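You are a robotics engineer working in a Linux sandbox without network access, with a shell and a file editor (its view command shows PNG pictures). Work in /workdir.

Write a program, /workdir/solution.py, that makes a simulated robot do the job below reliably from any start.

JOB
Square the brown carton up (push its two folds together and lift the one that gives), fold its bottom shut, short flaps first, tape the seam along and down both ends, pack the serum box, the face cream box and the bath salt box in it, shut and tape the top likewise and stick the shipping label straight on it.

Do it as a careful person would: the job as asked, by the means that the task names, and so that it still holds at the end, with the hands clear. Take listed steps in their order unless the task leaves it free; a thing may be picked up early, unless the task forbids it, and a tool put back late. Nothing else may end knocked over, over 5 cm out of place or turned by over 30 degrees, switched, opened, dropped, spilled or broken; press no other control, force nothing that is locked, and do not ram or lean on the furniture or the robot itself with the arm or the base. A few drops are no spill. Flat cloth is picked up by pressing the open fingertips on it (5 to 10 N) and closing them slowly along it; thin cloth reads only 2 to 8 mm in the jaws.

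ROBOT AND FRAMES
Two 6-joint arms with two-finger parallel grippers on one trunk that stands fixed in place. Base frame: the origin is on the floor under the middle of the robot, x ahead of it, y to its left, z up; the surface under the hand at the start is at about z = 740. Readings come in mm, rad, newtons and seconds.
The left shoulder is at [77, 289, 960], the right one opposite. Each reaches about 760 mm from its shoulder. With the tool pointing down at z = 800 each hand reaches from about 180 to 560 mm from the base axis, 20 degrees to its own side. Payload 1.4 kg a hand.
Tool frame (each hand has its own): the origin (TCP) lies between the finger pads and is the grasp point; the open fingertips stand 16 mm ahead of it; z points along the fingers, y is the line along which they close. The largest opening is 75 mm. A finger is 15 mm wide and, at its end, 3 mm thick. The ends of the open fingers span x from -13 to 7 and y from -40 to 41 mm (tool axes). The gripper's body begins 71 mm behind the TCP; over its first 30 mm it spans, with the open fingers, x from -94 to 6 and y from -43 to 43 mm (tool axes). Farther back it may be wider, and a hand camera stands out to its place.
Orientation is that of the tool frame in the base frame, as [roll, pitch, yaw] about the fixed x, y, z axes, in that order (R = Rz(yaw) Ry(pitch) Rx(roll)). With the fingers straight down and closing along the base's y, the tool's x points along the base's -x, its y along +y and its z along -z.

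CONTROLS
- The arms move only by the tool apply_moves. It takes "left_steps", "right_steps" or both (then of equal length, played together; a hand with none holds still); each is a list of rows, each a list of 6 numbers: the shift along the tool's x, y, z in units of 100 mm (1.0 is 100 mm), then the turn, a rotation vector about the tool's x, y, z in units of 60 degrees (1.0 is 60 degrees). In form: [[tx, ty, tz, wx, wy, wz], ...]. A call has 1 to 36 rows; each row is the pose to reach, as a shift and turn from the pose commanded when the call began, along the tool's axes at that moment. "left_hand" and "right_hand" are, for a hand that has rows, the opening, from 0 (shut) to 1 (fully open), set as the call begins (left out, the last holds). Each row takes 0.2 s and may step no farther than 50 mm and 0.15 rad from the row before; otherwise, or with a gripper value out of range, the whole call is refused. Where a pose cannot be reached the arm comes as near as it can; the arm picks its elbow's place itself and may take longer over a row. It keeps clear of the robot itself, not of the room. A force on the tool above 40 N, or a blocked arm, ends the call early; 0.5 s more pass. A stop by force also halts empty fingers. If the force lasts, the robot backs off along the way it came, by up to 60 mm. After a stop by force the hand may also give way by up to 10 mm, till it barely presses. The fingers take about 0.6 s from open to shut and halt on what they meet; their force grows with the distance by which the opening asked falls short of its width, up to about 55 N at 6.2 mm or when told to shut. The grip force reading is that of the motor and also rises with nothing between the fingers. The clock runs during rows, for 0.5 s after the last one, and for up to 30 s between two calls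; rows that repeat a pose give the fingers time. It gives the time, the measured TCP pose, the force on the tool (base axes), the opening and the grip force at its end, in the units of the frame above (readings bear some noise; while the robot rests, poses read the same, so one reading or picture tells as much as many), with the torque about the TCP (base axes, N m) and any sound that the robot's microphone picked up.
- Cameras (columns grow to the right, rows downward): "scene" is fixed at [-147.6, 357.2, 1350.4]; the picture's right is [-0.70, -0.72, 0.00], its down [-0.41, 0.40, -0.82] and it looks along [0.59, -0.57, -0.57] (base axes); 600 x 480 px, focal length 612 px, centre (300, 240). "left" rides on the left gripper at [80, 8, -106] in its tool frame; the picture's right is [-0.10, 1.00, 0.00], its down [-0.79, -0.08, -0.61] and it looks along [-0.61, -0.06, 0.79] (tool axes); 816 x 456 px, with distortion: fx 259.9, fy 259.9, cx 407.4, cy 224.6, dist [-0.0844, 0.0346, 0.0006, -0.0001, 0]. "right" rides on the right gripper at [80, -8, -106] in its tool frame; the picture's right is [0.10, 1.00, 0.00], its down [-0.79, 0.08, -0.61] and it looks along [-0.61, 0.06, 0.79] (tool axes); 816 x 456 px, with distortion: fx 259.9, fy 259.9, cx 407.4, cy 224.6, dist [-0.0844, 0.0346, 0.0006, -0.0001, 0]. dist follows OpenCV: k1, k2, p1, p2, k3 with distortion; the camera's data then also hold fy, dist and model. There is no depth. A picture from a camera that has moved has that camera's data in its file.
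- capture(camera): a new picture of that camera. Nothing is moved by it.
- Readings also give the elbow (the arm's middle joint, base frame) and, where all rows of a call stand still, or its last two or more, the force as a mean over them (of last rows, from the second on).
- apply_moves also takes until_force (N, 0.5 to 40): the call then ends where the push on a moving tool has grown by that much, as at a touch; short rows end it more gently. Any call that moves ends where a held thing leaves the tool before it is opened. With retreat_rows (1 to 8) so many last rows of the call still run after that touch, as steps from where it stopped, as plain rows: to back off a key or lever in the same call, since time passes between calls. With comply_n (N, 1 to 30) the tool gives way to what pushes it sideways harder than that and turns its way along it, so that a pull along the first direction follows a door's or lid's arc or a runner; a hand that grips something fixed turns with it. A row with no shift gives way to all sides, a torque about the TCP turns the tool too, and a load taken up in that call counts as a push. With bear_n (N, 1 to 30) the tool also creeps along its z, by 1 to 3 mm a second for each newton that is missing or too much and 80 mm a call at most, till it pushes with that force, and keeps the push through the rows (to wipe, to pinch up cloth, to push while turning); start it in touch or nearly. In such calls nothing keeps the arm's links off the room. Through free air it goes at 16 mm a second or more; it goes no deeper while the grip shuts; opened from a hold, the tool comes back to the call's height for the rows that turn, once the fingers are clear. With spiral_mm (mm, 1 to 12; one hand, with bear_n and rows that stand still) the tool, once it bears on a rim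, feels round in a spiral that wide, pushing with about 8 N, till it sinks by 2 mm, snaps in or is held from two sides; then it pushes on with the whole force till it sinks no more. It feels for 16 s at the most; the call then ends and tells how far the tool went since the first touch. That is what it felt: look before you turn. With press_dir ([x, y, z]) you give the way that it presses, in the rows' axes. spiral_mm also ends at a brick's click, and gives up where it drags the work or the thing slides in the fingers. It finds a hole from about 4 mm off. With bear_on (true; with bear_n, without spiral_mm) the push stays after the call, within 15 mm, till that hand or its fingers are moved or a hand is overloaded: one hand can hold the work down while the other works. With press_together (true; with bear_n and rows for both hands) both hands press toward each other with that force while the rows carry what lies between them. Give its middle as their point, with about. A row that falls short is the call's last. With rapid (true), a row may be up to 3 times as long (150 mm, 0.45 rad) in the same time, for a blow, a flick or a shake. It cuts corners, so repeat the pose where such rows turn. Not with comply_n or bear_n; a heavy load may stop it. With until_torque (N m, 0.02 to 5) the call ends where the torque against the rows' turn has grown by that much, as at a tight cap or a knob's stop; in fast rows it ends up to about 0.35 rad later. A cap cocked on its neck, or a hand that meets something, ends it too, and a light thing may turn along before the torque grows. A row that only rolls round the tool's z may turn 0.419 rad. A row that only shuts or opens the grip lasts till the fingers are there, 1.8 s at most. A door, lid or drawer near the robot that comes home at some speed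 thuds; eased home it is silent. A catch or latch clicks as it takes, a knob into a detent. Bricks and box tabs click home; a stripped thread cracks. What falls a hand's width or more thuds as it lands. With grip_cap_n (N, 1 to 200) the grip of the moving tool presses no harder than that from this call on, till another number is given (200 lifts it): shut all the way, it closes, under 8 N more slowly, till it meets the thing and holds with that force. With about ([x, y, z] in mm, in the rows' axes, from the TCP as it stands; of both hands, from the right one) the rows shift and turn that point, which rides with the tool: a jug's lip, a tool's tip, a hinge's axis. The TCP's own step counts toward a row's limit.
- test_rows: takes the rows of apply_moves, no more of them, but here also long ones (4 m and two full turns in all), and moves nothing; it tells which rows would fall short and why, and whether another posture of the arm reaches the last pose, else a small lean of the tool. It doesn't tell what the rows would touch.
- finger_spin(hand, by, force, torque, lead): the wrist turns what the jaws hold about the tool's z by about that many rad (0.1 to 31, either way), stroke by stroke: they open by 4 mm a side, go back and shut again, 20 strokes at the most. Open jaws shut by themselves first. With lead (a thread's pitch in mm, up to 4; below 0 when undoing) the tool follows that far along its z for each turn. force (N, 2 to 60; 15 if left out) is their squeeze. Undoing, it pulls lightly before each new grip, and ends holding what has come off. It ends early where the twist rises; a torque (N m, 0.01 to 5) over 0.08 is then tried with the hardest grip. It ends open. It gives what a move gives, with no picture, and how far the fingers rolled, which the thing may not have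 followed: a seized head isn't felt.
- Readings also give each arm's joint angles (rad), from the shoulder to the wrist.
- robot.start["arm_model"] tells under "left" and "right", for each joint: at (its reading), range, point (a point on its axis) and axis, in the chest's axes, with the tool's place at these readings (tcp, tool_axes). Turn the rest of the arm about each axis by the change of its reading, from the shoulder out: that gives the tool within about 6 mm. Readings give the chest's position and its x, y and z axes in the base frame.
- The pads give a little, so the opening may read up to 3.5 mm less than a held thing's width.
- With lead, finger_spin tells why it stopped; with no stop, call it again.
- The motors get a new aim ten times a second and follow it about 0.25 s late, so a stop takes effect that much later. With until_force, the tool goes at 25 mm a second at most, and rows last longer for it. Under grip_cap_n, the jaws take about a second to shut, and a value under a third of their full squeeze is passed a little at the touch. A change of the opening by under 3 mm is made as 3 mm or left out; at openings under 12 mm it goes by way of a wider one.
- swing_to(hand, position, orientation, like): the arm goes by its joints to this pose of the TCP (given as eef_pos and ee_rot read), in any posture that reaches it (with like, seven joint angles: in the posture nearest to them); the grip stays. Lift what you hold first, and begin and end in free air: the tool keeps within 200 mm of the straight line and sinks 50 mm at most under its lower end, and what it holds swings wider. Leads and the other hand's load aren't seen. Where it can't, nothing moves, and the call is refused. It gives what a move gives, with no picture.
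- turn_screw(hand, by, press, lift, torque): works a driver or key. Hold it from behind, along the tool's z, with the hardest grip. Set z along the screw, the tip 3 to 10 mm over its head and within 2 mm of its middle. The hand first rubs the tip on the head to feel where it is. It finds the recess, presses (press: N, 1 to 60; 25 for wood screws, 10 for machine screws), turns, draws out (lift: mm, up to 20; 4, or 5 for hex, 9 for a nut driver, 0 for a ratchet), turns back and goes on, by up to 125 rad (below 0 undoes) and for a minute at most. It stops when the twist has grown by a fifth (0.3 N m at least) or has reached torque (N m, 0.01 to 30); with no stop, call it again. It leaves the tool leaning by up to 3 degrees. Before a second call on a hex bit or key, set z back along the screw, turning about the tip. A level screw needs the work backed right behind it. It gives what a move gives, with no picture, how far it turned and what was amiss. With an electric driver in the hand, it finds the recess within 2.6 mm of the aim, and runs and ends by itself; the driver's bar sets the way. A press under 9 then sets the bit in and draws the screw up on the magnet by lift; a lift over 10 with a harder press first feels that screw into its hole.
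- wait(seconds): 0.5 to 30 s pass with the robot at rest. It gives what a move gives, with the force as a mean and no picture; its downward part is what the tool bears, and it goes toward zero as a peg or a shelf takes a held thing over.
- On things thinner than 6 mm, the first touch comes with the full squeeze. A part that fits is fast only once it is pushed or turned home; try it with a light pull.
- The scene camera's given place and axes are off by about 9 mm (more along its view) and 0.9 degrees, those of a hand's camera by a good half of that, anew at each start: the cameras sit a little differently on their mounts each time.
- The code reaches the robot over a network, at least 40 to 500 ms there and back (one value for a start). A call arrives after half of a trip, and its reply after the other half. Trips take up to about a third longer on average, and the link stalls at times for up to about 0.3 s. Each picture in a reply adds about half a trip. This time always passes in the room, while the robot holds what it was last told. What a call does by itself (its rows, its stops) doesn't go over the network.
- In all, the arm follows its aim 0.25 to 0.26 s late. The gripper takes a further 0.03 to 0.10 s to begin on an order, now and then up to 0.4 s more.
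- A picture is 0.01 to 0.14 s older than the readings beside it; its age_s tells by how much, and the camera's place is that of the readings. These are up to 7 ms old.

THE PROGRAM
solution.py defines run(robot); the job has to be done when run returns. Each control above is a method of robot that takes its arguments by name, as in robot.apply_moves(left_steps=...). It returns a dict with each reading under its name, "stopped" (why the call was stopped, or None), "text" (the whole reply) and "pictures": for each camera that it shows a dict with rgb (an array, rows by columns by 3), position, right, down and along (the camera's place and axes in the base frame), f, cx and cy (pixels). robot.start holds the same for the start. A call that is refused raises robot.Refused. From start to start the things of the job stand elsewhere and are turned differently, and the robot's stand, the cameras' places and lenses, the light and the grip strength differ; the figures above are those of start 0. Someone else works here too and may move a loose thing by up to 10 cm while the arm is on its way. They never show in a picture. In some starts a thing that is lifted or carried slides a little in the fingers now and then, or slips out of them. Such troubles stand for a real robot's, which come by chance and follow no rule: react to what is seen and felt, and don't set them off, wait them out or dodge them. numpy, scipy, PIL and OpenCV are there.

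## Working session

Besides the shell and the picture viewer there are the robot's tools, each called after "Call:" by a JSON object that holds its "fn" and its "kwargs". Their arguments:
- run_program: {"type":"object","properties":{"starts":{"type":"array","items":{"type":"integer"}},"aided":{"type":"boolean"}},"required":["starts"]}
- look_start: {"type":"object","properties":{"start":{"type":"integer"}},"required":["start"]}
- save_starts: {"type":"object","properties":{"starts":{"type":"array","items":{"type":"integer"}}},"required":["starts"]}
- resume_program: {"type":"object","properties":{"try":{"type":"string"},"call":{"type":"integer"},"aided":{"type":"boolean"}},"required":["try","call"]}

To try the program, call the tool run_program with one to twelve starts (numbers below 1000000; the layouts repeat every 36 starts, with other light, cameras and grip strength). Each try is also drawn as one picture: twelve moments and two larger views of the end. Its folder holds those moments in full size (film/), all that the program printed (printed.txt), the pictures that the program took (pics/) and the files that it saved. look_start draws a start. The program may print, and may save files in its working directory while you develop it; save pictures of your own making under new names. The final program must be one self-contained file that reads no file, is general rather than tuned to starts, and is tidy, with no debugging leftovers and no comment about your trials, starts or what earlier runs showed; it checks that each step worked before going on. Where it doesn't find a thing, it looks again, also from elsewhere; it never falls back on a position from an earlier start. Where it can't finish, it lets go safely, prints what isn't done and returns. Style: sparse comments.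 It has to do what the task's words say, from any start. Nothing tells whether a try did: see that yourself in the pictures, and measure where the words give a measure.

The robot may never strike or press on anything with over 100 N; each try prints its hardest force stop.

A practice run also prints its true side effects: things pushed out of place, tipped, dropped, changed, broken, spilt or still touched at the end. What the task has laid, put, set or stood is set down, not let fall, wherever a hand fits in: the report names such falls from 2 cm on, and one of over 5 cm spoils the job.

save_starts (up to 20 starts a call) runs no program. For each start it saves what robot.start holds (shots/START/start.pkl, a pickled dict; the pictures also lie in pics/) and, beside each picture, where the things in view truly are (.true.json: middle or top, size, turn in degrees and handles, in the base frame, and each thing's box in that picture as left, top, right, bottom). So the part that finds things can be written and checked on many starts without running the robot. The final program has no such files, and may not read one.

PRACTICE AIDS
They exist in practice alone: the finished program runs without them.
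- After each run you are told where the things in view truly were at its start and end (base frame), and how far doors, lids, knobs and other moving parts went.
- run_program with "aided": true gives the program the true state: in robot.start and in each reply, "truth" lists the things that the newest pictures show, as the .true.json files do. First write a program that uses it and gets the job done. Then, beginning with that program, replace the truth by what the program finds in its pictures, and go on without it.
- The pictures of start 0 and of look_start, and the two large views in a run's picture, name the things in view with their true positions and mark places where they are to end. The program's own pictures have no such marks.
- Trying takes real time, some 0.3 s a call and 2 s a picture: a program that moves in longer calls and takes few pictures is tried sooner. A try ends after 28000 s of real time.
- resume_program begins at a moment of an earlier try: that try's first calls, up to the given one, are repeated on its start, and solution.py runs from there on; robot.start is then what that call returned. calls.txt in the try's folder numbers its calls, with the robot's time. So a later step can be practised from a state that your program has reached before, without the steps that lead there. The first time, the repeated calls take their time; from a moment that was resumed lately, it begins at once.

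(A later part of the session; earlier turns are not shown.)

```bash
cd /workdir/lib; cat b2_cam.py b3_find.py b4_carton.py
```

```text
from b_motion import *


# ---------------------------------------------------------------- the hand cameras

def nudge(x):
    return pose(x[:3], Rotation.from_rotvec(x[3:6]).as_matrix())


def pick_pixels(image, uv):
    flat = uv.reshape(len(uv), -1, 2).astype(np.float32)
    return cv2.remap(image, flat, None, cv2.INTER_LINEAR).reshape(uv.shape[:-1] + image.shape[2:])


class View:
    """A hand camera's picture, with the arms as they stood."""

    def __init__(self, picture, arm, other):
        self.rgb, self.arm, self.q, self.opening = picture["rgb"], arm, arm.q, arm.opening
        self.log = (2048 * cv2.GaussianBlur(np.log(self.rgb + np.float32(8)), (0, 0), 0.8)).astype(np.int16)
        self.K = np.array([[picture["f"], 0, picture["cx"]], [0, picture.get("fy", picture["f"]), picture["cy"]], [0, 0, 1.0]])
        self.dist = np.array(picture.get("dist", np.zeros(5)), float)
        self.blockers, self.outlines = other.balls(other.q), False
        self.place(arm.at @ arm.mount)

    def place(self, T):
        """Sets the camera's pose and masks both hands."""
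        self.T, self.eye = T, T[:3, 3]
        mask = np.zeros(self.rgb.shape[:2], np.uint8)
        B = hand_balls(self.opening)[:, :3]
        body = np.array([[x, y, z] for x in (-60, 8) for y in (-38, 38) for z in (-75, -105)])
        for part in (B[0:22:2], B[1:22:2], body):
            cv2.fillConvexPoly(mask, cv2.convexHull(self.pixels(put(inv(self.arm.mount), part)).astype(np.int32)), 1)
        mask |= cv2.dilate(mask, np.ones((91, 91))) & (self.rgb[..., 0] < 92)
        for *centre, radius in self.blockers:
            ray = put(inv(T), centre)
            if ray[2] > max(radius + 15, 0.4 * np.linalg.norm(ray)):
                rim = ray + (radius + 10) * heading(np.arange(0, 360, 45)) @ frame(ray, Y + 0.01).T
                cv2.fillConvexPoly(mask, self.pixels(rim).astype(np.int32), 1)
        mask[[0, -1]] = mask[:, [0, -1]] = 1
        self.free = 1 - cv2.dilate(mask, np.ones((9, 9)))

    def pixels(self, local):
        n = np.clip(local[..., :2] / np.maximum(local[..., 2:], 1e-3), -3, 3)
        r2 = dot(n, n)[..., None]
        k1, k2, p1, p2, _ = self.dist
        n = n * (1 + k1 * r2 + k2 * r2 * r2 + 2 * (n @ [p2, p1])[..., None]) + r2 * [p2, p1]
        return n * self.K.diagonal()[:2] + self.K[:2, 2]

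    def project(self, P):
        return self.pixels((P - self.eye) @ self.T[:3, :3])

    def local_rays(self, uv):
        n = cv2.undistortPointsIter(np.asarray(uv, float).reshape(-1, 1, 2), self.K, self.dist, None, None, (3, 20, 1e-6))
        return unit(np.c_[n.reshape(-1, 2), np.ones(len(n))])

    def filtered(self, kind):
        """The view without dark print ("plain"), or with colour alone ("tint"), which shows only outlines."""
        view = copy.copy(self)
        if kind == "plain":
            view.log = cv2.morphologyEx(self.log, cv2.MORPH_CLOSE, cv2.getStructuringElement(cv2.MORPH_ELLIPSE, (9, 9)))
        if kind == "tint":
            view.log, view.outlines = cv2.transform(self.log, 1.5 * np.eye(3) - 0.5), True
        return view

    def colours(self, uv):
        return pick_pixels(self.log, uv) / np.float32(2048)

    def shows(self, P, solids=(), own=()):
        """Which points lie in the picture and behind neither a hand nor a solid."""
        seen = (pick_pixels(self.free, self.project(P)) > 0) & ((P - self.eye) @ self.T[:3, 2] > 20)
        for i, (T, half) in enumerate([*own, *solids]):
            eye, way = put(inv(T), self.eye), (P - self.eye) @ T[:3, :3] + 1e-9
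            ends = np.sort([(-half - eye) / way, (half - eye) / way], 0)
            first, last = ends[0].max(-1), ends[1].min(-1)
            behind = (first > 1 - 6 / np.linalg.norm(way, axis=-1)) & (i >= len(own) or not self.outlines)
            seen &= (first > last) | (last < 0) | behind
        return seen

    def edges_near(self, P, D, reach):
        """For pieces P +- D of a model's edges: the likeliest edge pixel within reach mm, its normal and strength."""
        uv, along = self.project(P), (self.project(P + D) - self.project(P - D)) / 2
        normal = unit(along[:, ::-1] * [-1, 1] + 1e-9)
        across = np.maximum(reach * self.K[0, 0] / np.linalg.norm(P - self.eye, axis=1), 2.5)[:, None] * np.linspace(-1, 1, 25)
        grid = uv[:, None, None] + across[..., None, None] * normal[:, None, None] + np.linspace(-0.8, 0.8, 5)[:, None] * along[:, None, None]
        step = np.linalg.norm((self.colours(grid + normal[:, None, None]) - self.colours(grid - normal[:, None, None])).mean(2), axis=-1)
        before, here, after = step[:, :-2], step[:, 1:-1], step[:, 2:]
        worth = (here >= before) * (here > after) * here / (here + 0.12)
        k, rows = np.argmax(worth * np.exp(-0.7 * np.linspace(-1, 1, 23) ** 2), 1), np.arange(len(P))
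        peak = np.clip(0.5 * (before - after) / np.minimum(before + after - 2 * here, -1e-6), -1, 1)[rows, k]
        return uv + ((k - 11 + peak) * across[:, 13])[:, None] * normal, normal, worth[rows, k]

    def from_above(self, xs, ys, z, solids=()):
        """The picture on a level plane, as (red, blue, brightness) against the table's colour, and where it is valid."""
        P = np.stack(np.broadcast_arrays(xs[:, None], ys[None], z), -1).astype(np.float32)
        steep = self.eye[2] - z > 0.4 * np.linalg.norm(P - self.eye, axis=-1)
        colour = (self.colours(self.project(P)) - self.arm.wood) @ np.array([[1, 0, 0], [-1, -1, 1], [0, 1, 0]], np.float32)
        return colour, self.shows(P, solids) & steep


def features(view):
    grey = cv2.cvtColor(view.rgb, cv2.COLOR_RGB2GRAY)
    points, codes = cv2.SIFT_create(1500, contrastThreshold=0.01, edgeThreshold=12).detectAndCompute(grey, view.free)
    return view.local_rays([k.pt for k in points]), np.sqrt(codes / codes.sum(1, keepdims=True))


def skewness(a, b, t):
    """By what angle rays a and b, from eyes t apart, miss each other, and its weight."""
    at, bt = np.cross(a, t), np.cross(b, t)
    weight = 1 / np.sqrt(dot(at, at) + dot(bt, bt) + 100.0)
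    return dot(a, bt) * weight, weight


def meeting(a, b, t):
    """How far along the rays a and b they come nearest."""
    c = dot(a, b)
    return np.stack([dot(a, t) - c * dot(b, t), c * dot(a, t) - dot(b, t)]) / np.maximum(1 - c * c, 1e-6)


class Calibration:
    """Joint offsets, arm bases and camera mounts, from features that the views share."""

    SPREAD = np.r_[[0.035] * 6, 8, 8, 8, 0.01, 0.01, 1e-4, 7, 7, 7, 0.01, 0.01, 0.01]
    SLACK = np.r_[[0.7] * 3, [0.0015] * 3]

    def __init__(self, views):
        self.views, self.features = views, [features(v) for v in views]
        self.x = np.zeros(36 + 6 * len(views))
        self.spread = np.r_[self.SPREAD, self.SPREAD, np.tile(self.SLACK, len(views))]

    def arm_model(self, hand, x):
        x, at = x[18 * HANDS.index(hand):][:18], pose(root(hand))
        return at @ nudge(x[6:12]) @ inv(at), x[:6], nominal_mount(hand) @ nudge(x[12:])

    def poses(self, x):
        model = {h: self.arm_model(h, x) for h in HANDS}
        T = np.array([model[v.arm.hand][0] @ fk(v.arm.hand, v.q + model[v.arm.hand][1]) @ model[v.arm.hand][2] for v in self.views])
        slack = x[36:].reshape(-1, 6)
        return pose(T[:, :3, 3] + slack[:, :3], Rotation.from_rotvec(slack[:, 3:]).as_matrix() @ T[:, :3, :3])

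    def match(self, gate, ratio):
        T, found = self.poses(self.x), []
        for i, j in itertools.combinations(range(len(T)), 2):
            (a, A), (b, B) = self.features[i], self.features[j]
            like = A @ B.T
            k = like.argmax(1)
            rows = np.arange(len(k))
            mutual, best = like.argmax(0)[k] == rows, like[rows, k]
            like[rows, k] = 0
            a, b = a, b[k]
            wa, wb, t = a @ T[i, :3, :3].T, b @ T[j, :3, :3].T, T[j, :3, 3] - T[i, :3, 3]
            far = meeting(wa, wb, t)
            keep = mutual & (1 - best < ratio ** 2 * (1 - like.max(1))) & (np.abs(skewness(wa, wb, t)[0]) < gate)
            keep &= ((far > 60) & (far < 2500)).all(0) | (dot(wa, wb) > np.cos(gate))
            found.append(np.c_[np.tile([i, j], (keep.sum(), 1)), a[keep], b[keep]])
        found = np.concatenate(found)
        self.i, self.j, self.a, self.b = found[:, 0].astype(int), found[:, 1].astype(int), found[:, 2:5], found[:, 5:]

    def rays(self, T):
        return spun(T[self.i], self.a), spun(T[self.j], self.b), T[self.j, :3, 3] - T[self.i, :3, 3]

    def step(self, scale):
        T, n = self.poses(self.x), len(self.views)
        a, b, t = self.rays(T)
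        self.miss, weight = skewness(a, b, t)
        shift = np.cross(a, b)
        J = np.zeros((len(a), n, 6))
        rows = np.arange(len(a))
        J[rows, self.i] = np.c_[-shift, np.cross(a, np.cross(b, t))] * weight[:, None]
        J[rows, self.j] = np.c_[shift, np.cross(b, np.cross(t, a))] * weight[:, None]
        trust = 1 / (1 + (self.miss / scale) ** 2) / max(scale, 0.004)
        J = J.reshape(len(a), -1) * trust[:, None]
        moved = np.array([self.poses(self.x + 1e-5 * e) for e in np.eye(len(self.x))[:36]])
        D = np.concatenate([moved[..., :3, 3] - T[:, :3, 3], rotvec(moved[..., :3, :3] @ np.swapaxes(T[:, :3, :3], 1, 2))], -1)
        D = np.r_[D.reshape(36, -1) / 1e-5, np.eye(6 * n)]
        self.x -= np.linalg.solve(D @ (J.T @ J) @ D.T + np.diag(self.spread ** -2), D @ (J.T @ (self.miss * trust)) + self.x / self.spread ** 2)

    def solve(self):
        self.match(0.2, 0.75)
        for scale in np.geomspace(0.06, 0.003, 16):
            self.step(scale)
        self.match(0.012, 0.85)
        for scale in (0.005, 0.004, 0.003, 0.003, 0.002, 0.002):
            self.step(scale)

    def apply(self, level=np.eye(4)):
        """Hands the result, moved by level, to the arms and views. Gives the points that were seen well."""
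        T = level @ self.poses(self.x)
        for view, camera in zip(self.views, T):
            base, view.arm.offset, view.arm.mount = self.arm_model(view.arm.hand, self.x)
            view.arm.base = level @ base
            view.place(camera)
        a, b, t = self.rays(T)
        far = meeting(a, b, t)
        good = (np.abs(self.miss) < 0.003) & (far.min(0) > 60) & (far.max(0) < 3000 * np.linalg.norm(np.cross(a, b), axis=1))
        return (T[self.i, :3, 3] + far[0][:, None] * a)[good]
from b2_cam import *


# ---------------------------------------------------------------- finding things

TINTS = dict(teal=(-0.72, 0.2), pink=(0.16, 0.33), yellow=(-0.04, -0.47), white=(-0.15, 0.22), red=(0.69, 0.2))


def placed(p, z=TABLE):
    p = np.asarray(p, float)
    return pose(p[..., :3] * [1, 1, 0] + z * Z, rot(Z, p[..., 2]))


def loop(points):
    return np.stack([points, np.roll(points, 1, 0)], 1)


def rectangle(x0, x1, y0, y1, z):
    return loop(np.array([[x0, y0, z], [x1, y0, z], [x1, y1, z], [x0, y1, z]], float))


def circle(x, y, z, radius):
    return loop([x, y, z] + radius / 0.987 * heading(np.arange(0, 360, 22.5)))


def block(x0, x1, y0, y1, z0, z1):
    """The edges and the solid of a cuboid."""
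    top, foot = rectangle(x0, x1, y0, y1, z1), rectangle(x0, x1, y0, y1, z0)
    low, high = np.array([x0, y0, z0]), np.array([x1, y1, z1])
    return np.r_[top, np.stack([top[:, 0], foot[:, 0]], 1), foot], box((low + high) / 2, np.eye(3), (high - low) / 2 - 0.5)


def patch(tint, weight, xs, ys, z):
    return [(tint, weight / len(xs) / len(ys), x, y, z) for x in xs for y in ys]


def carried(T, edges, solids):
    return put(T, edges), [(T @ S, half) for S, half in solids]


class Shape:
    """A rigid thing on the table: its edges, its solids and its coloured patches. Its state is (x, y, yaw)."""

    spread = np.array([30.0, 30, 20])

    def __init__(self, edges, solids=(), patches=(), period=360, look=None):
        self.edges, self.solids, self.patches, self.period, self.look = np.array(edges, float), solids, patches, period, look

    def model(self, p):
        return carried(placed(p), self.edges, self.solids)


def pieces(edges, counts=None):
    """Edges cut into pieces: their middles, their half vectors, and how many each edge gave."""
    way = edges[:, 1] - edges[:, 0]
    counts = np.ceil(np.linalg.norm(way, axis=1) / 22).astype(int) if counts is None else counts
    edge = np.repeat(np.arange(len(edges)), counts)
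    at = (np.arange(len(edge)) - (np.cumsum(counts) - counts)[edge] + 0.5) / counts[edge]
    return edges[edge, 0] + at[:, None] * way[edge], (way / counts[:, None] / 2)[edge], counts


def fit(views, model, p, spread, solids=(), reaches=(12, 8, 5, 3.5)):
    """Moves a model's edges onto those in the pictures. Gives its state, the share that was found, and their number."""
    start = p = np.array(p, float)
    counts = pieces(model(p)[0])[2]
    for reach in reaches:
        edges, own = model(p)
        P, D, _ = pieces(edges, counts)
        moved = np.array([pieces(model(p + 0.01 * e)[0], counts)[0] for e in np.diag(spread)])
        rows = []
        for v in views:
            seen = v.shows(P, solids, own)
            if seen.any():
                at, normal, worth = v.edges_near(P[seen], D[seen], reach)
                mm = np.linalg.norm(P[seen] - v.eye, axis=1) / v.K[0, 0]
                miss = dot(v.project(P[seen]) - at, normal) * mm
                slope = (dot(v.project(moved[:, seen]) - at, normal) * mm - miss) / 0.01
                rows.append(np.c_[miss, worth, np.hypot(0.7 * mm, 1.0), slope.T])
        if not rows:
            return start, 0.0, 0
        rows = np.concatenate(rows)
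        (miss, worth, noise), J, step = rows[:, :3].T, rows[:, 3:], np.zeros(len(p))
        for _ in range(5):
            weight = worth / noise ** 2 / (1 + ((miss + J @ step) / (0.3 * reach)) ** 2) ** 2
            step = -np.linalg.solve(J.T * weight @ J + np.eye(len(p)), J.T @ (weight * miss) + (p - start) / spread)
        p = p + step * spread
    found = np.minimum(worth / 0.4, 1) * np.exp(-0.5 * ((miss + J @ step) / noise) ** 2)
    return p, found.mean(), len(found)


def top_view(views, xs, ys, z, tints=()):
    """Means over the views, on a level plane: each tint's likelihood, and the edges as (cos, sin) of twice their angle."""
    total, count = 0.0, 0.0
    for v in views:
        colour, valid = v.from_above(xs, ys, z)
        gx, gy = np.gradient(colour, axis=(0, 1))
        strength = np.sqrt(dot(gx, gx) + dot(gy, gy))
        layers = [k / (strength + 1e-3) / (strength + 0.04) for k in (dot(gx, gx) - dot(gy, gy), 2 * dot(gx, gy))]
        for tint in tints:
            off = np.maximum(colour[..., 2] + 0.8, 0) / 2 if tint == "dark" else np.linalg.norm(colour[..., :2] - np.float32(TINTS[tint]), axis=-1)
            layers.append(np.exp(-0.5 * (off / 0.13) ** 2))
        total, count = total + np.array(layers) * valid, count + valid
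    return [cv2.GaussianBlur(k.astype(np.float32), (0, 0), 1.5) for k in total / (count + 0.3)]


def search(views, shape, p, span, turn, best=3):
    """The likeliest states of a shape within span mm (in x and y) and turn degrees of p."""
    edges, solids = shape.model(p)
    P, D, _ = pieces(put(inv(placed(p)), edges))
    level = np.abs(unit(D)[:, 2]) < 0.1
    if isinstance(shape, Shape):
        level &= P[:, 2] > P[:, 2].max() - 12
    else:
        level &= np.any([v.shows(put(placed(p), P), solids) for v in views], 0)
    P, normal = P[level], np.arctan2(D[level, 0], -D[level, 1])
    tints = sorted({t[0] for t in shape.patches})
    spots = np.r_[P, np.reshape([t[2:] for t in shape.patches], (-1, 3))]
    heights = spots[:, 2].max() - 10 * np.round((spots[:, 2].max() - spots[:, 2]) / 10 - 0.25)
    res, size = 2.5, np.linalg.norm(spots[:, :2], axis=1).max(initial=0)
    border, (nx, ny) = int(size / res) + 2, (np.broadcast_to(span, 2) / res).astype(int)
    xs, ys = (p[i] + res * np.arange(-n - border, n + border + 1) for i, n in enumerate((nx, ny)))
    maps = {z: top_view(views, xs, ys, TABLE + z, tints) for z in set(heights)}
    turn = min(turn, shape.period / 2)
    yaws = p[2] + np.linspace(-turn, turn, 2 * int(np.radians(turn) * size / 7) + 3)
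    score = np.zeros((len(yaws), 2 * nx + 1, 2 * ny + 1), np.float16)
    for k, yaw in enumerate(yaws):
        cells = np.round(spots @ rot(Z, yaw).T / res).astype(int) + border
        terms = [[(0, np.cos(a) / len(P)), (1, np.sin(a) / len(P))] for a in 2 * (normal + np.radians(yaw))]
        terms += [[(2 + tints.index(t[0]), t[1])] for t in shape.patches]
        score[k] = sum(np.float32(weight) * maps[z][layer][i:i + 2 * nx + 1, j:j + 2 * ny + 1]
                       for (i, j, _), z, term in zip(cells, heights, terms) for layer, weight in term)
    found = []
    for _ in range(best):
        k, i, j = np.unravel_index(score.argmax(), score.shape)
        found.append((np.r_[xs[i + border], ys[j + border], yaws[k], p[3:]], float(score[k, i, j])))
        score[np.abs(wrap(yaws - yaws[k], shape.period)) < 12, max(i - 5, 0):i + 6, max(j - 5, 0):j + 7] = -1
    return found


SIZES = {"serum box": np.array([110.0, 38, 38]), "bath salt box": np.array([85.0, 50, 32]), "face cream box": np.array([56.0, 56, 41])}


def box_shape(name, tint):
    a, b, h = SIZES[name] * [0.5, 0.5, 1]
    edges, solid = block(-a, a, -b, b, 0, h)
    patches = patch(tint, 1, np.linspace(6 - a, a - 6, 6), np.linspace(6 - b, b - 6, 4), h)
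    patches += patch(tint, -0.5, [-a - 22, a + 22], [-b, 0, b], h) + patch(tint, -0.5, [-a, 0, a], [-b - 22, b + 22], h)
    return Shape(edges, [solid], patches, 90 if a == b else 180, "tint")


def flat_shape():
    edges = [[[260, -50, 12], [260, 50, 12]], [[-110, -50, 5], [-110, 50, 5]]]
    for s in (-1, 1):
        edges += [[[44, 126 * s, 12], [256, 126 * s, 12]], [[-106, 122 * s, 5], [36, 122 * s, 11]], [[43, 55 * s, 12], [43, 124 * s, 12]],
                  [[37, 55 * s, 11], [37, 120 * s, 11]], [[257, 55 * s, 12], [257, 124 * s, 12]], [[-107, 55 * s, 5], [-107, 120 * s, 5]]]
    return Shape(edges)


def gun_shape():
    edges, solid = block(-152, -32.5, -28.5, -6, 12.5, 45.5)
    patches = patch("red", 0.6, [18, 37, 56], [-11, 8, 27], 52) + patch("red", 0.6, range(-145, -35, 15), [-25, -9], 29)
    return Shape(np.r_[circle(37.3, 7.8, 52, 37), circle(37.3, 7.8, 52, 54), edges], [solid],
                 patches + patch("red", -0.5, range(-145, -35, 15), [-45, 11], 29), 360, "tint")


def label_shape(z=75, dark=0.3):
    """Its x points from the free end into the dark feeder."""
    patches = patch("white", 1 - dark, range(-50, 51, 20), [-33, -11, 11, 33], z) + patch("dark", dark, range(-15, 16, 15), [-48, 48], z)
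    return Shape(rectangle(-57, 57, -38, 38, z), [], patches, 180, "plain")


SHAPES = {"flat carton": flat_shape(), "gun": gun_shape(), "label": label_shape(), "serum box": box_shape("serum box", "teal"),
          "bath salt box": box_shape("bath salt box", "yellow"), "face cream box": box_shape("face cream box", "pink")}

SURVEY = np.radians([[-18, 8, 90, 77, 88, -18], [48, -7, 147, 45, 145, -54], [15, 44, 69, 69, 125, -108], [19, 2, 125, 33, 59, -100],
                     [-53, 3, 141, 49, 27, 103], [5, 43, 74, 64, 55, 109], [27, -7, 155, -26, 88, 99], [3, 14, 80, 64, 91, 3],
                     [28, 17, 79, 73, 96, 28]])
OUTLINES = {"flat carton": ([75, 0, 6], [185, 126, 6]), "gun": ([0, 0, 28], [155, 65, 28]), "label": ([14, 0, 38], [74, 60, 38]),
            **{name: (size * Z / 2, size / 2) for name, size in SIZES.items()}}


def outline(name, p):
    middle, half = OUTLINES[name]
    return placed(p) @ pose(middle), np.array(half, float)


def find(views, name, near, span, turn, solids=()):
    """A thing's state, and how well the pictures bear it out."""
    shape = SHAPES[name]
    plain = [v.filtered(shape.look) for v in views]
    p, score = search(views if shape.look == "tint" else plain, shape, np.array(near, float), span, turn, 1)[0]
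    p, share, count = max((fit(plain, shape.model, p + d * Z, shape.spread, solids, (10, 7, 5, 3.5)) for d in (0, -4, 4)), key=lambda f: f[1])
    if name == "label":
        p[2] = wrap(p[2], 180)
    return p, share, count, score


def balance(views):
    """Takes each camera's colour of the table."""
    xs, ys = np.arange(300, 700, 10.0), np.arange(-500, 200, 10.0)
    for arm in {v.arm for v in views}:
        seen = [colour[valid] for colour, valid in (v.from_above(xs, ys, TABLE) for v in views if v.arm is arm)]
        red, blue, green = np.median([np.median(c, 0) for c in seen if len(c) > 100], 0)
        arm.wood = arm.wood + np.float32([red + green, green, blue + green])


def levelling(views, places):
    """The move of the whole calibration that puts the things on a level table at its height."""
    tilt = lambda x: pose([450, -150, TABLE + x[0]], rot(X, x[1]) @ rot(Y, x[2])) @ pose([-450, 150, -TABLE])

    def model(x):
        edges, solids = zip(*(SHAPES[name].model(p) for name, p in zip(places, x[3:].reshape(-1, 3))))
        return carried(tilt(x), np.concatenate(edges), itertools.chain(*solids))

    x = fit(views, model, np.r_[0, 0, 0, np.ravel(list(places.values()))], np.r_[8, 0.6, 0.6, [10] * 3 * len(places)], (), (10, 7, 5, 3.5, 3.5))[0]
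    return inv(tilt(x))


def front_edge(views):
    """The x of the table's edge toward the robot."""
    xs, ys = np.arange(120, 380, 2.0), np.arange(-600, 300, 2.0)
    across = top_view(views, xs, ys, TABLE)[0]
    slopes = np.linspace(-0.06, 0.06, 25)
    score = np.array([pick_pixels(across, np.stack(np.broadcast_arrays(np.arange(len(ys)), np.arange(len(xs))[:, None] + k * ys / 2), -1)).mean(1) for k in slopes])
    return xs[score.max(0).argmax()]


def clutter(views, cloud, known, edge):
    """Boxes round whatever else stands on the table."""
    res = 5.0
    xs, ys = np.arange(edge + 20, 1000, res), np.arange(-750, 600, res)
    tiles = [v.from_above(xs, ys, TABLE + 10, [(T, half * [1.1, 1.1, 2.2]) for T, half in known]) for v in views]
    odd = sum(valid * (np.linalg.norm(c[..., :2], axis=-1) > 0.13) for c, valid in tiles) / (sum(valid for _, valid in tiles) + 1) > 0.55
    cells = np.stack(np.broadcast_arrays(xs[:, None], ys[None], TABLE + 5, 25.0), -1)[..., None, :]
    odd = cv2.morphologyEx((odd & (clearance(cells, known) > 0)).astype(np.uint8), cv2.MORPH_OPEN, np.ones((3, 3)))
    count, labels = cv2.connectedComponents(cv2.morphologyEx(odd, cv2.MORPH_CLOSE, np.ones((5, 5))))
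    boxes = []
    for k in range(1, count):
        if (labels == k).sum() * res ** 2 > 9000:
            (x, y), size, yaw = cv2.minAreaRect(cells[labels == k][:, 0, :2].astype(np.float32))
            T, half = box([x, y, TABLE], rot(Z, yaw), np.r_[np.array(size) / 2 + 5, 400])
            heights = cloud[box_gap(np.c_[cloud, 0 * cloud[:, 0]], T, half) < 0, 2] - TABLE
            half[2] = max(90, 1.3 * np.percentile(heights, 90) if len(heights) > 20 else 0)
            boxes.append((T, half))
    return boxes
from b3_find import *


# ---------------------------------------------------------------- the carton

ON_FLAPS, ON_BOTTOM = TABLE + 177, TABLE + 103


class Carton:
    """The carton standing on the table. Its upper flaps are L, R (short) and F, B (long); 0 is upright, 90 shut."""

    period, patches = 180, ()
    spread = np.array([20.0, 20, 10, 3, 8, 8, 8, 8])

    def __init__(self, place, rim, **angles):
        self.rim, self.state = rim, np.r_[place[:3], 0.0, [angles.get(k, 0.0) for k in "LRFB"]]

    @property
    def state(self):
        return np.r_[self.centre, self.yaw, self.shear, [self.angle[k] for k in "LRFB"]]

    @state.setter
    def state(self, p):
        self.centre, self.yaw, self.shear, self.angle = np.array(p[:2], float), p[2], p[3], dict(zip("LRFB", p[4:]))
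        self.u, self.v, self.across = heading(self.yaw), heading(self.yaw + 90), heading(self.yaw + 90 - self.shear)

    def point(self, u, v, up=0.0):
        return np.r_[self.centre, self.rim + up] + u * self.u + v * self.v

    def hinge(self, name):
        """Middle of the hinge, the way out, and half the hinge's length."""
        sign = 1 if name in "RB" else -1
        if name in "LR":
            return self.point(111.7 * sign, 0, -4), sign * heading(self.yaw - self.shear), 73
        return self.point(0, 0) + 76.7 * sign * self.across, sign * self.v, 110

    def flap_axes(self, name, angle):
        """Direction from the hinge to the free edge, and the outer normal."""
        out, a = self.hinge(name)[1], np.radians(np.asarray(angle, float))[..., None]
        return np.cos(a) * Z - np.sin(a) * out, np.cos(a) * out + np.sin(a) * Z

    def flap(self, name, angle=None):
        at, _, half = self.hinge(name)
        d, n = self.flap_axes(name, self.angle[name] if angle is None else angle)
        return box(at + 37.5 * d, frame(n, d), [37.5, half, 2])

    def wall(self, name):
        at, out, half = self.hinge(name)
        height = (at[2] - TABLE) / 2
        return box(at - height * Z, frame(out, Z), [height, half + 2, 2])

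    def parts(self, but=""):
        return [self.wall(k) for k in "LRFB"] + [self.flap(k) for k in "LRFB" if k not in but]

    def bulk(self):
        top = self.rim + 75 * max(np.cos(np.radians(min(self.angle[k], 90))) for k in "LRFB")
        return [box(np.r_[self.centre, (top + TABLE) / 2], rot(Z, self.yaw), [113.5, 78.5, (top - TABLE) / 2])] + \
            [self.flap(k) for k in "LRFB" if self.angle[k] < -4]

    def middle(self):
        return self.point(0, 0)

    def model(self, p):
        c, edges = Carton(p, self.rim), []
        c.state = p
        for k in "FB" if min(self.angle["F"], self.angle["B"]) > 75 else "LRFB":
            at, out, half = c.hinge(k)
            d, n = c.flap_axes(k, c.angle[k])
            a, b = (at + 0.5 * n + s * (half - 2) * np.cross(Z, out) for s in (-1, 1))
            edges += [[a + 76 * d, b + 76 * d], [a + 6 * d, a + 76 * d], [b + 6 * d, b + 76 * d]]
            if self.angle[k] > 25:
                edges.append([a + out, b + out])
        feet = np.array([c.point(0, 0, TABLE + 1 - c.rim) + 113 * a * c.u + 78 * b * c.across for a, b in ((1, 1), (1, -1), (-1, -1), (-1, 1))])
        return np.r_[edges, loop(feet), np.stack([feet, feet + (c.rim - TABLE - 4) * Z], 1)], c.parts()


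class Lying(Carton):
    """The carton on its wall F, with its upper flaps toward the robot. Its centre is that of this wall."""

    def bulk(self):
        depth = self.rim - TABLE - 50.5
        lean = 78 * np.sin(np.radians(self.shear))
        return [box(np.r_[self.centre, TABLE + 79] + (depth - 126) / 2 * self.v + lean * self.u, rot(Z, self.yaw),
                    [113.5 + abs(lean), (depth + 126) / 2, 79])]

    def middle(self):
        return np.r_[self.centre, TABLE + 100] - 40 * self.v

    def model(self, p):
        laid = pose(78.5 * heading(90 - p[3])[[0, 2, 1]], rot(X, 90)) @ pose([0, 0, 50.5 - self.rim])
        return carried(placed(p) @ laid, *super().model(np.r_[0, 0, 0, p[3:]]))


def support(views, edges, solids, others):
    """How much the pictures speak for a model's edges."""
    P, D, _ = pieces(edges)
    total = 0.0
    for v in views:
        seen = v.shows(P, others, solids)
        if seen.any():
            at, normal, worth = v.edges_near(P[seen], D[seen], 5)
            miss = dot(v.project(P[seen]) - at, normal) * np.linalg.norm(P[seen] - v.eye, axis=1) / v.K[0, 0]
            total += (np.minimum(worth / 0.4, 1) * np.exp(-0.5 * (miss / 2.5) ** 2) - 0.3).sum()
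    return total


def follow(views, carton, span, turn, others=()):
    """The carton's state near its last one, the share of its edges that was found, and their number."""
    last = carton.state
    starts = [last] + [p for p, _ in search(views, carton, last, span, turn)]
    p = max((fit(views, carton.model, p, carton.spread, others, (12, 8, 5)) for p in starts), key=lambda f: f[1])[0]
    for e, reach in zip(np.eye(8)[3:], (12, 32, 32, 32, 32)):
        steps = np.linspace(-reach, reach, 17)
        p = p + e * max(steps, key=lambda d: support(views, *carton.model(p + d * e), others) - 0.06 * abs(d))
    return fit(views, carton.model, p, carton.spread, others, (7, 5, 3.5))
```

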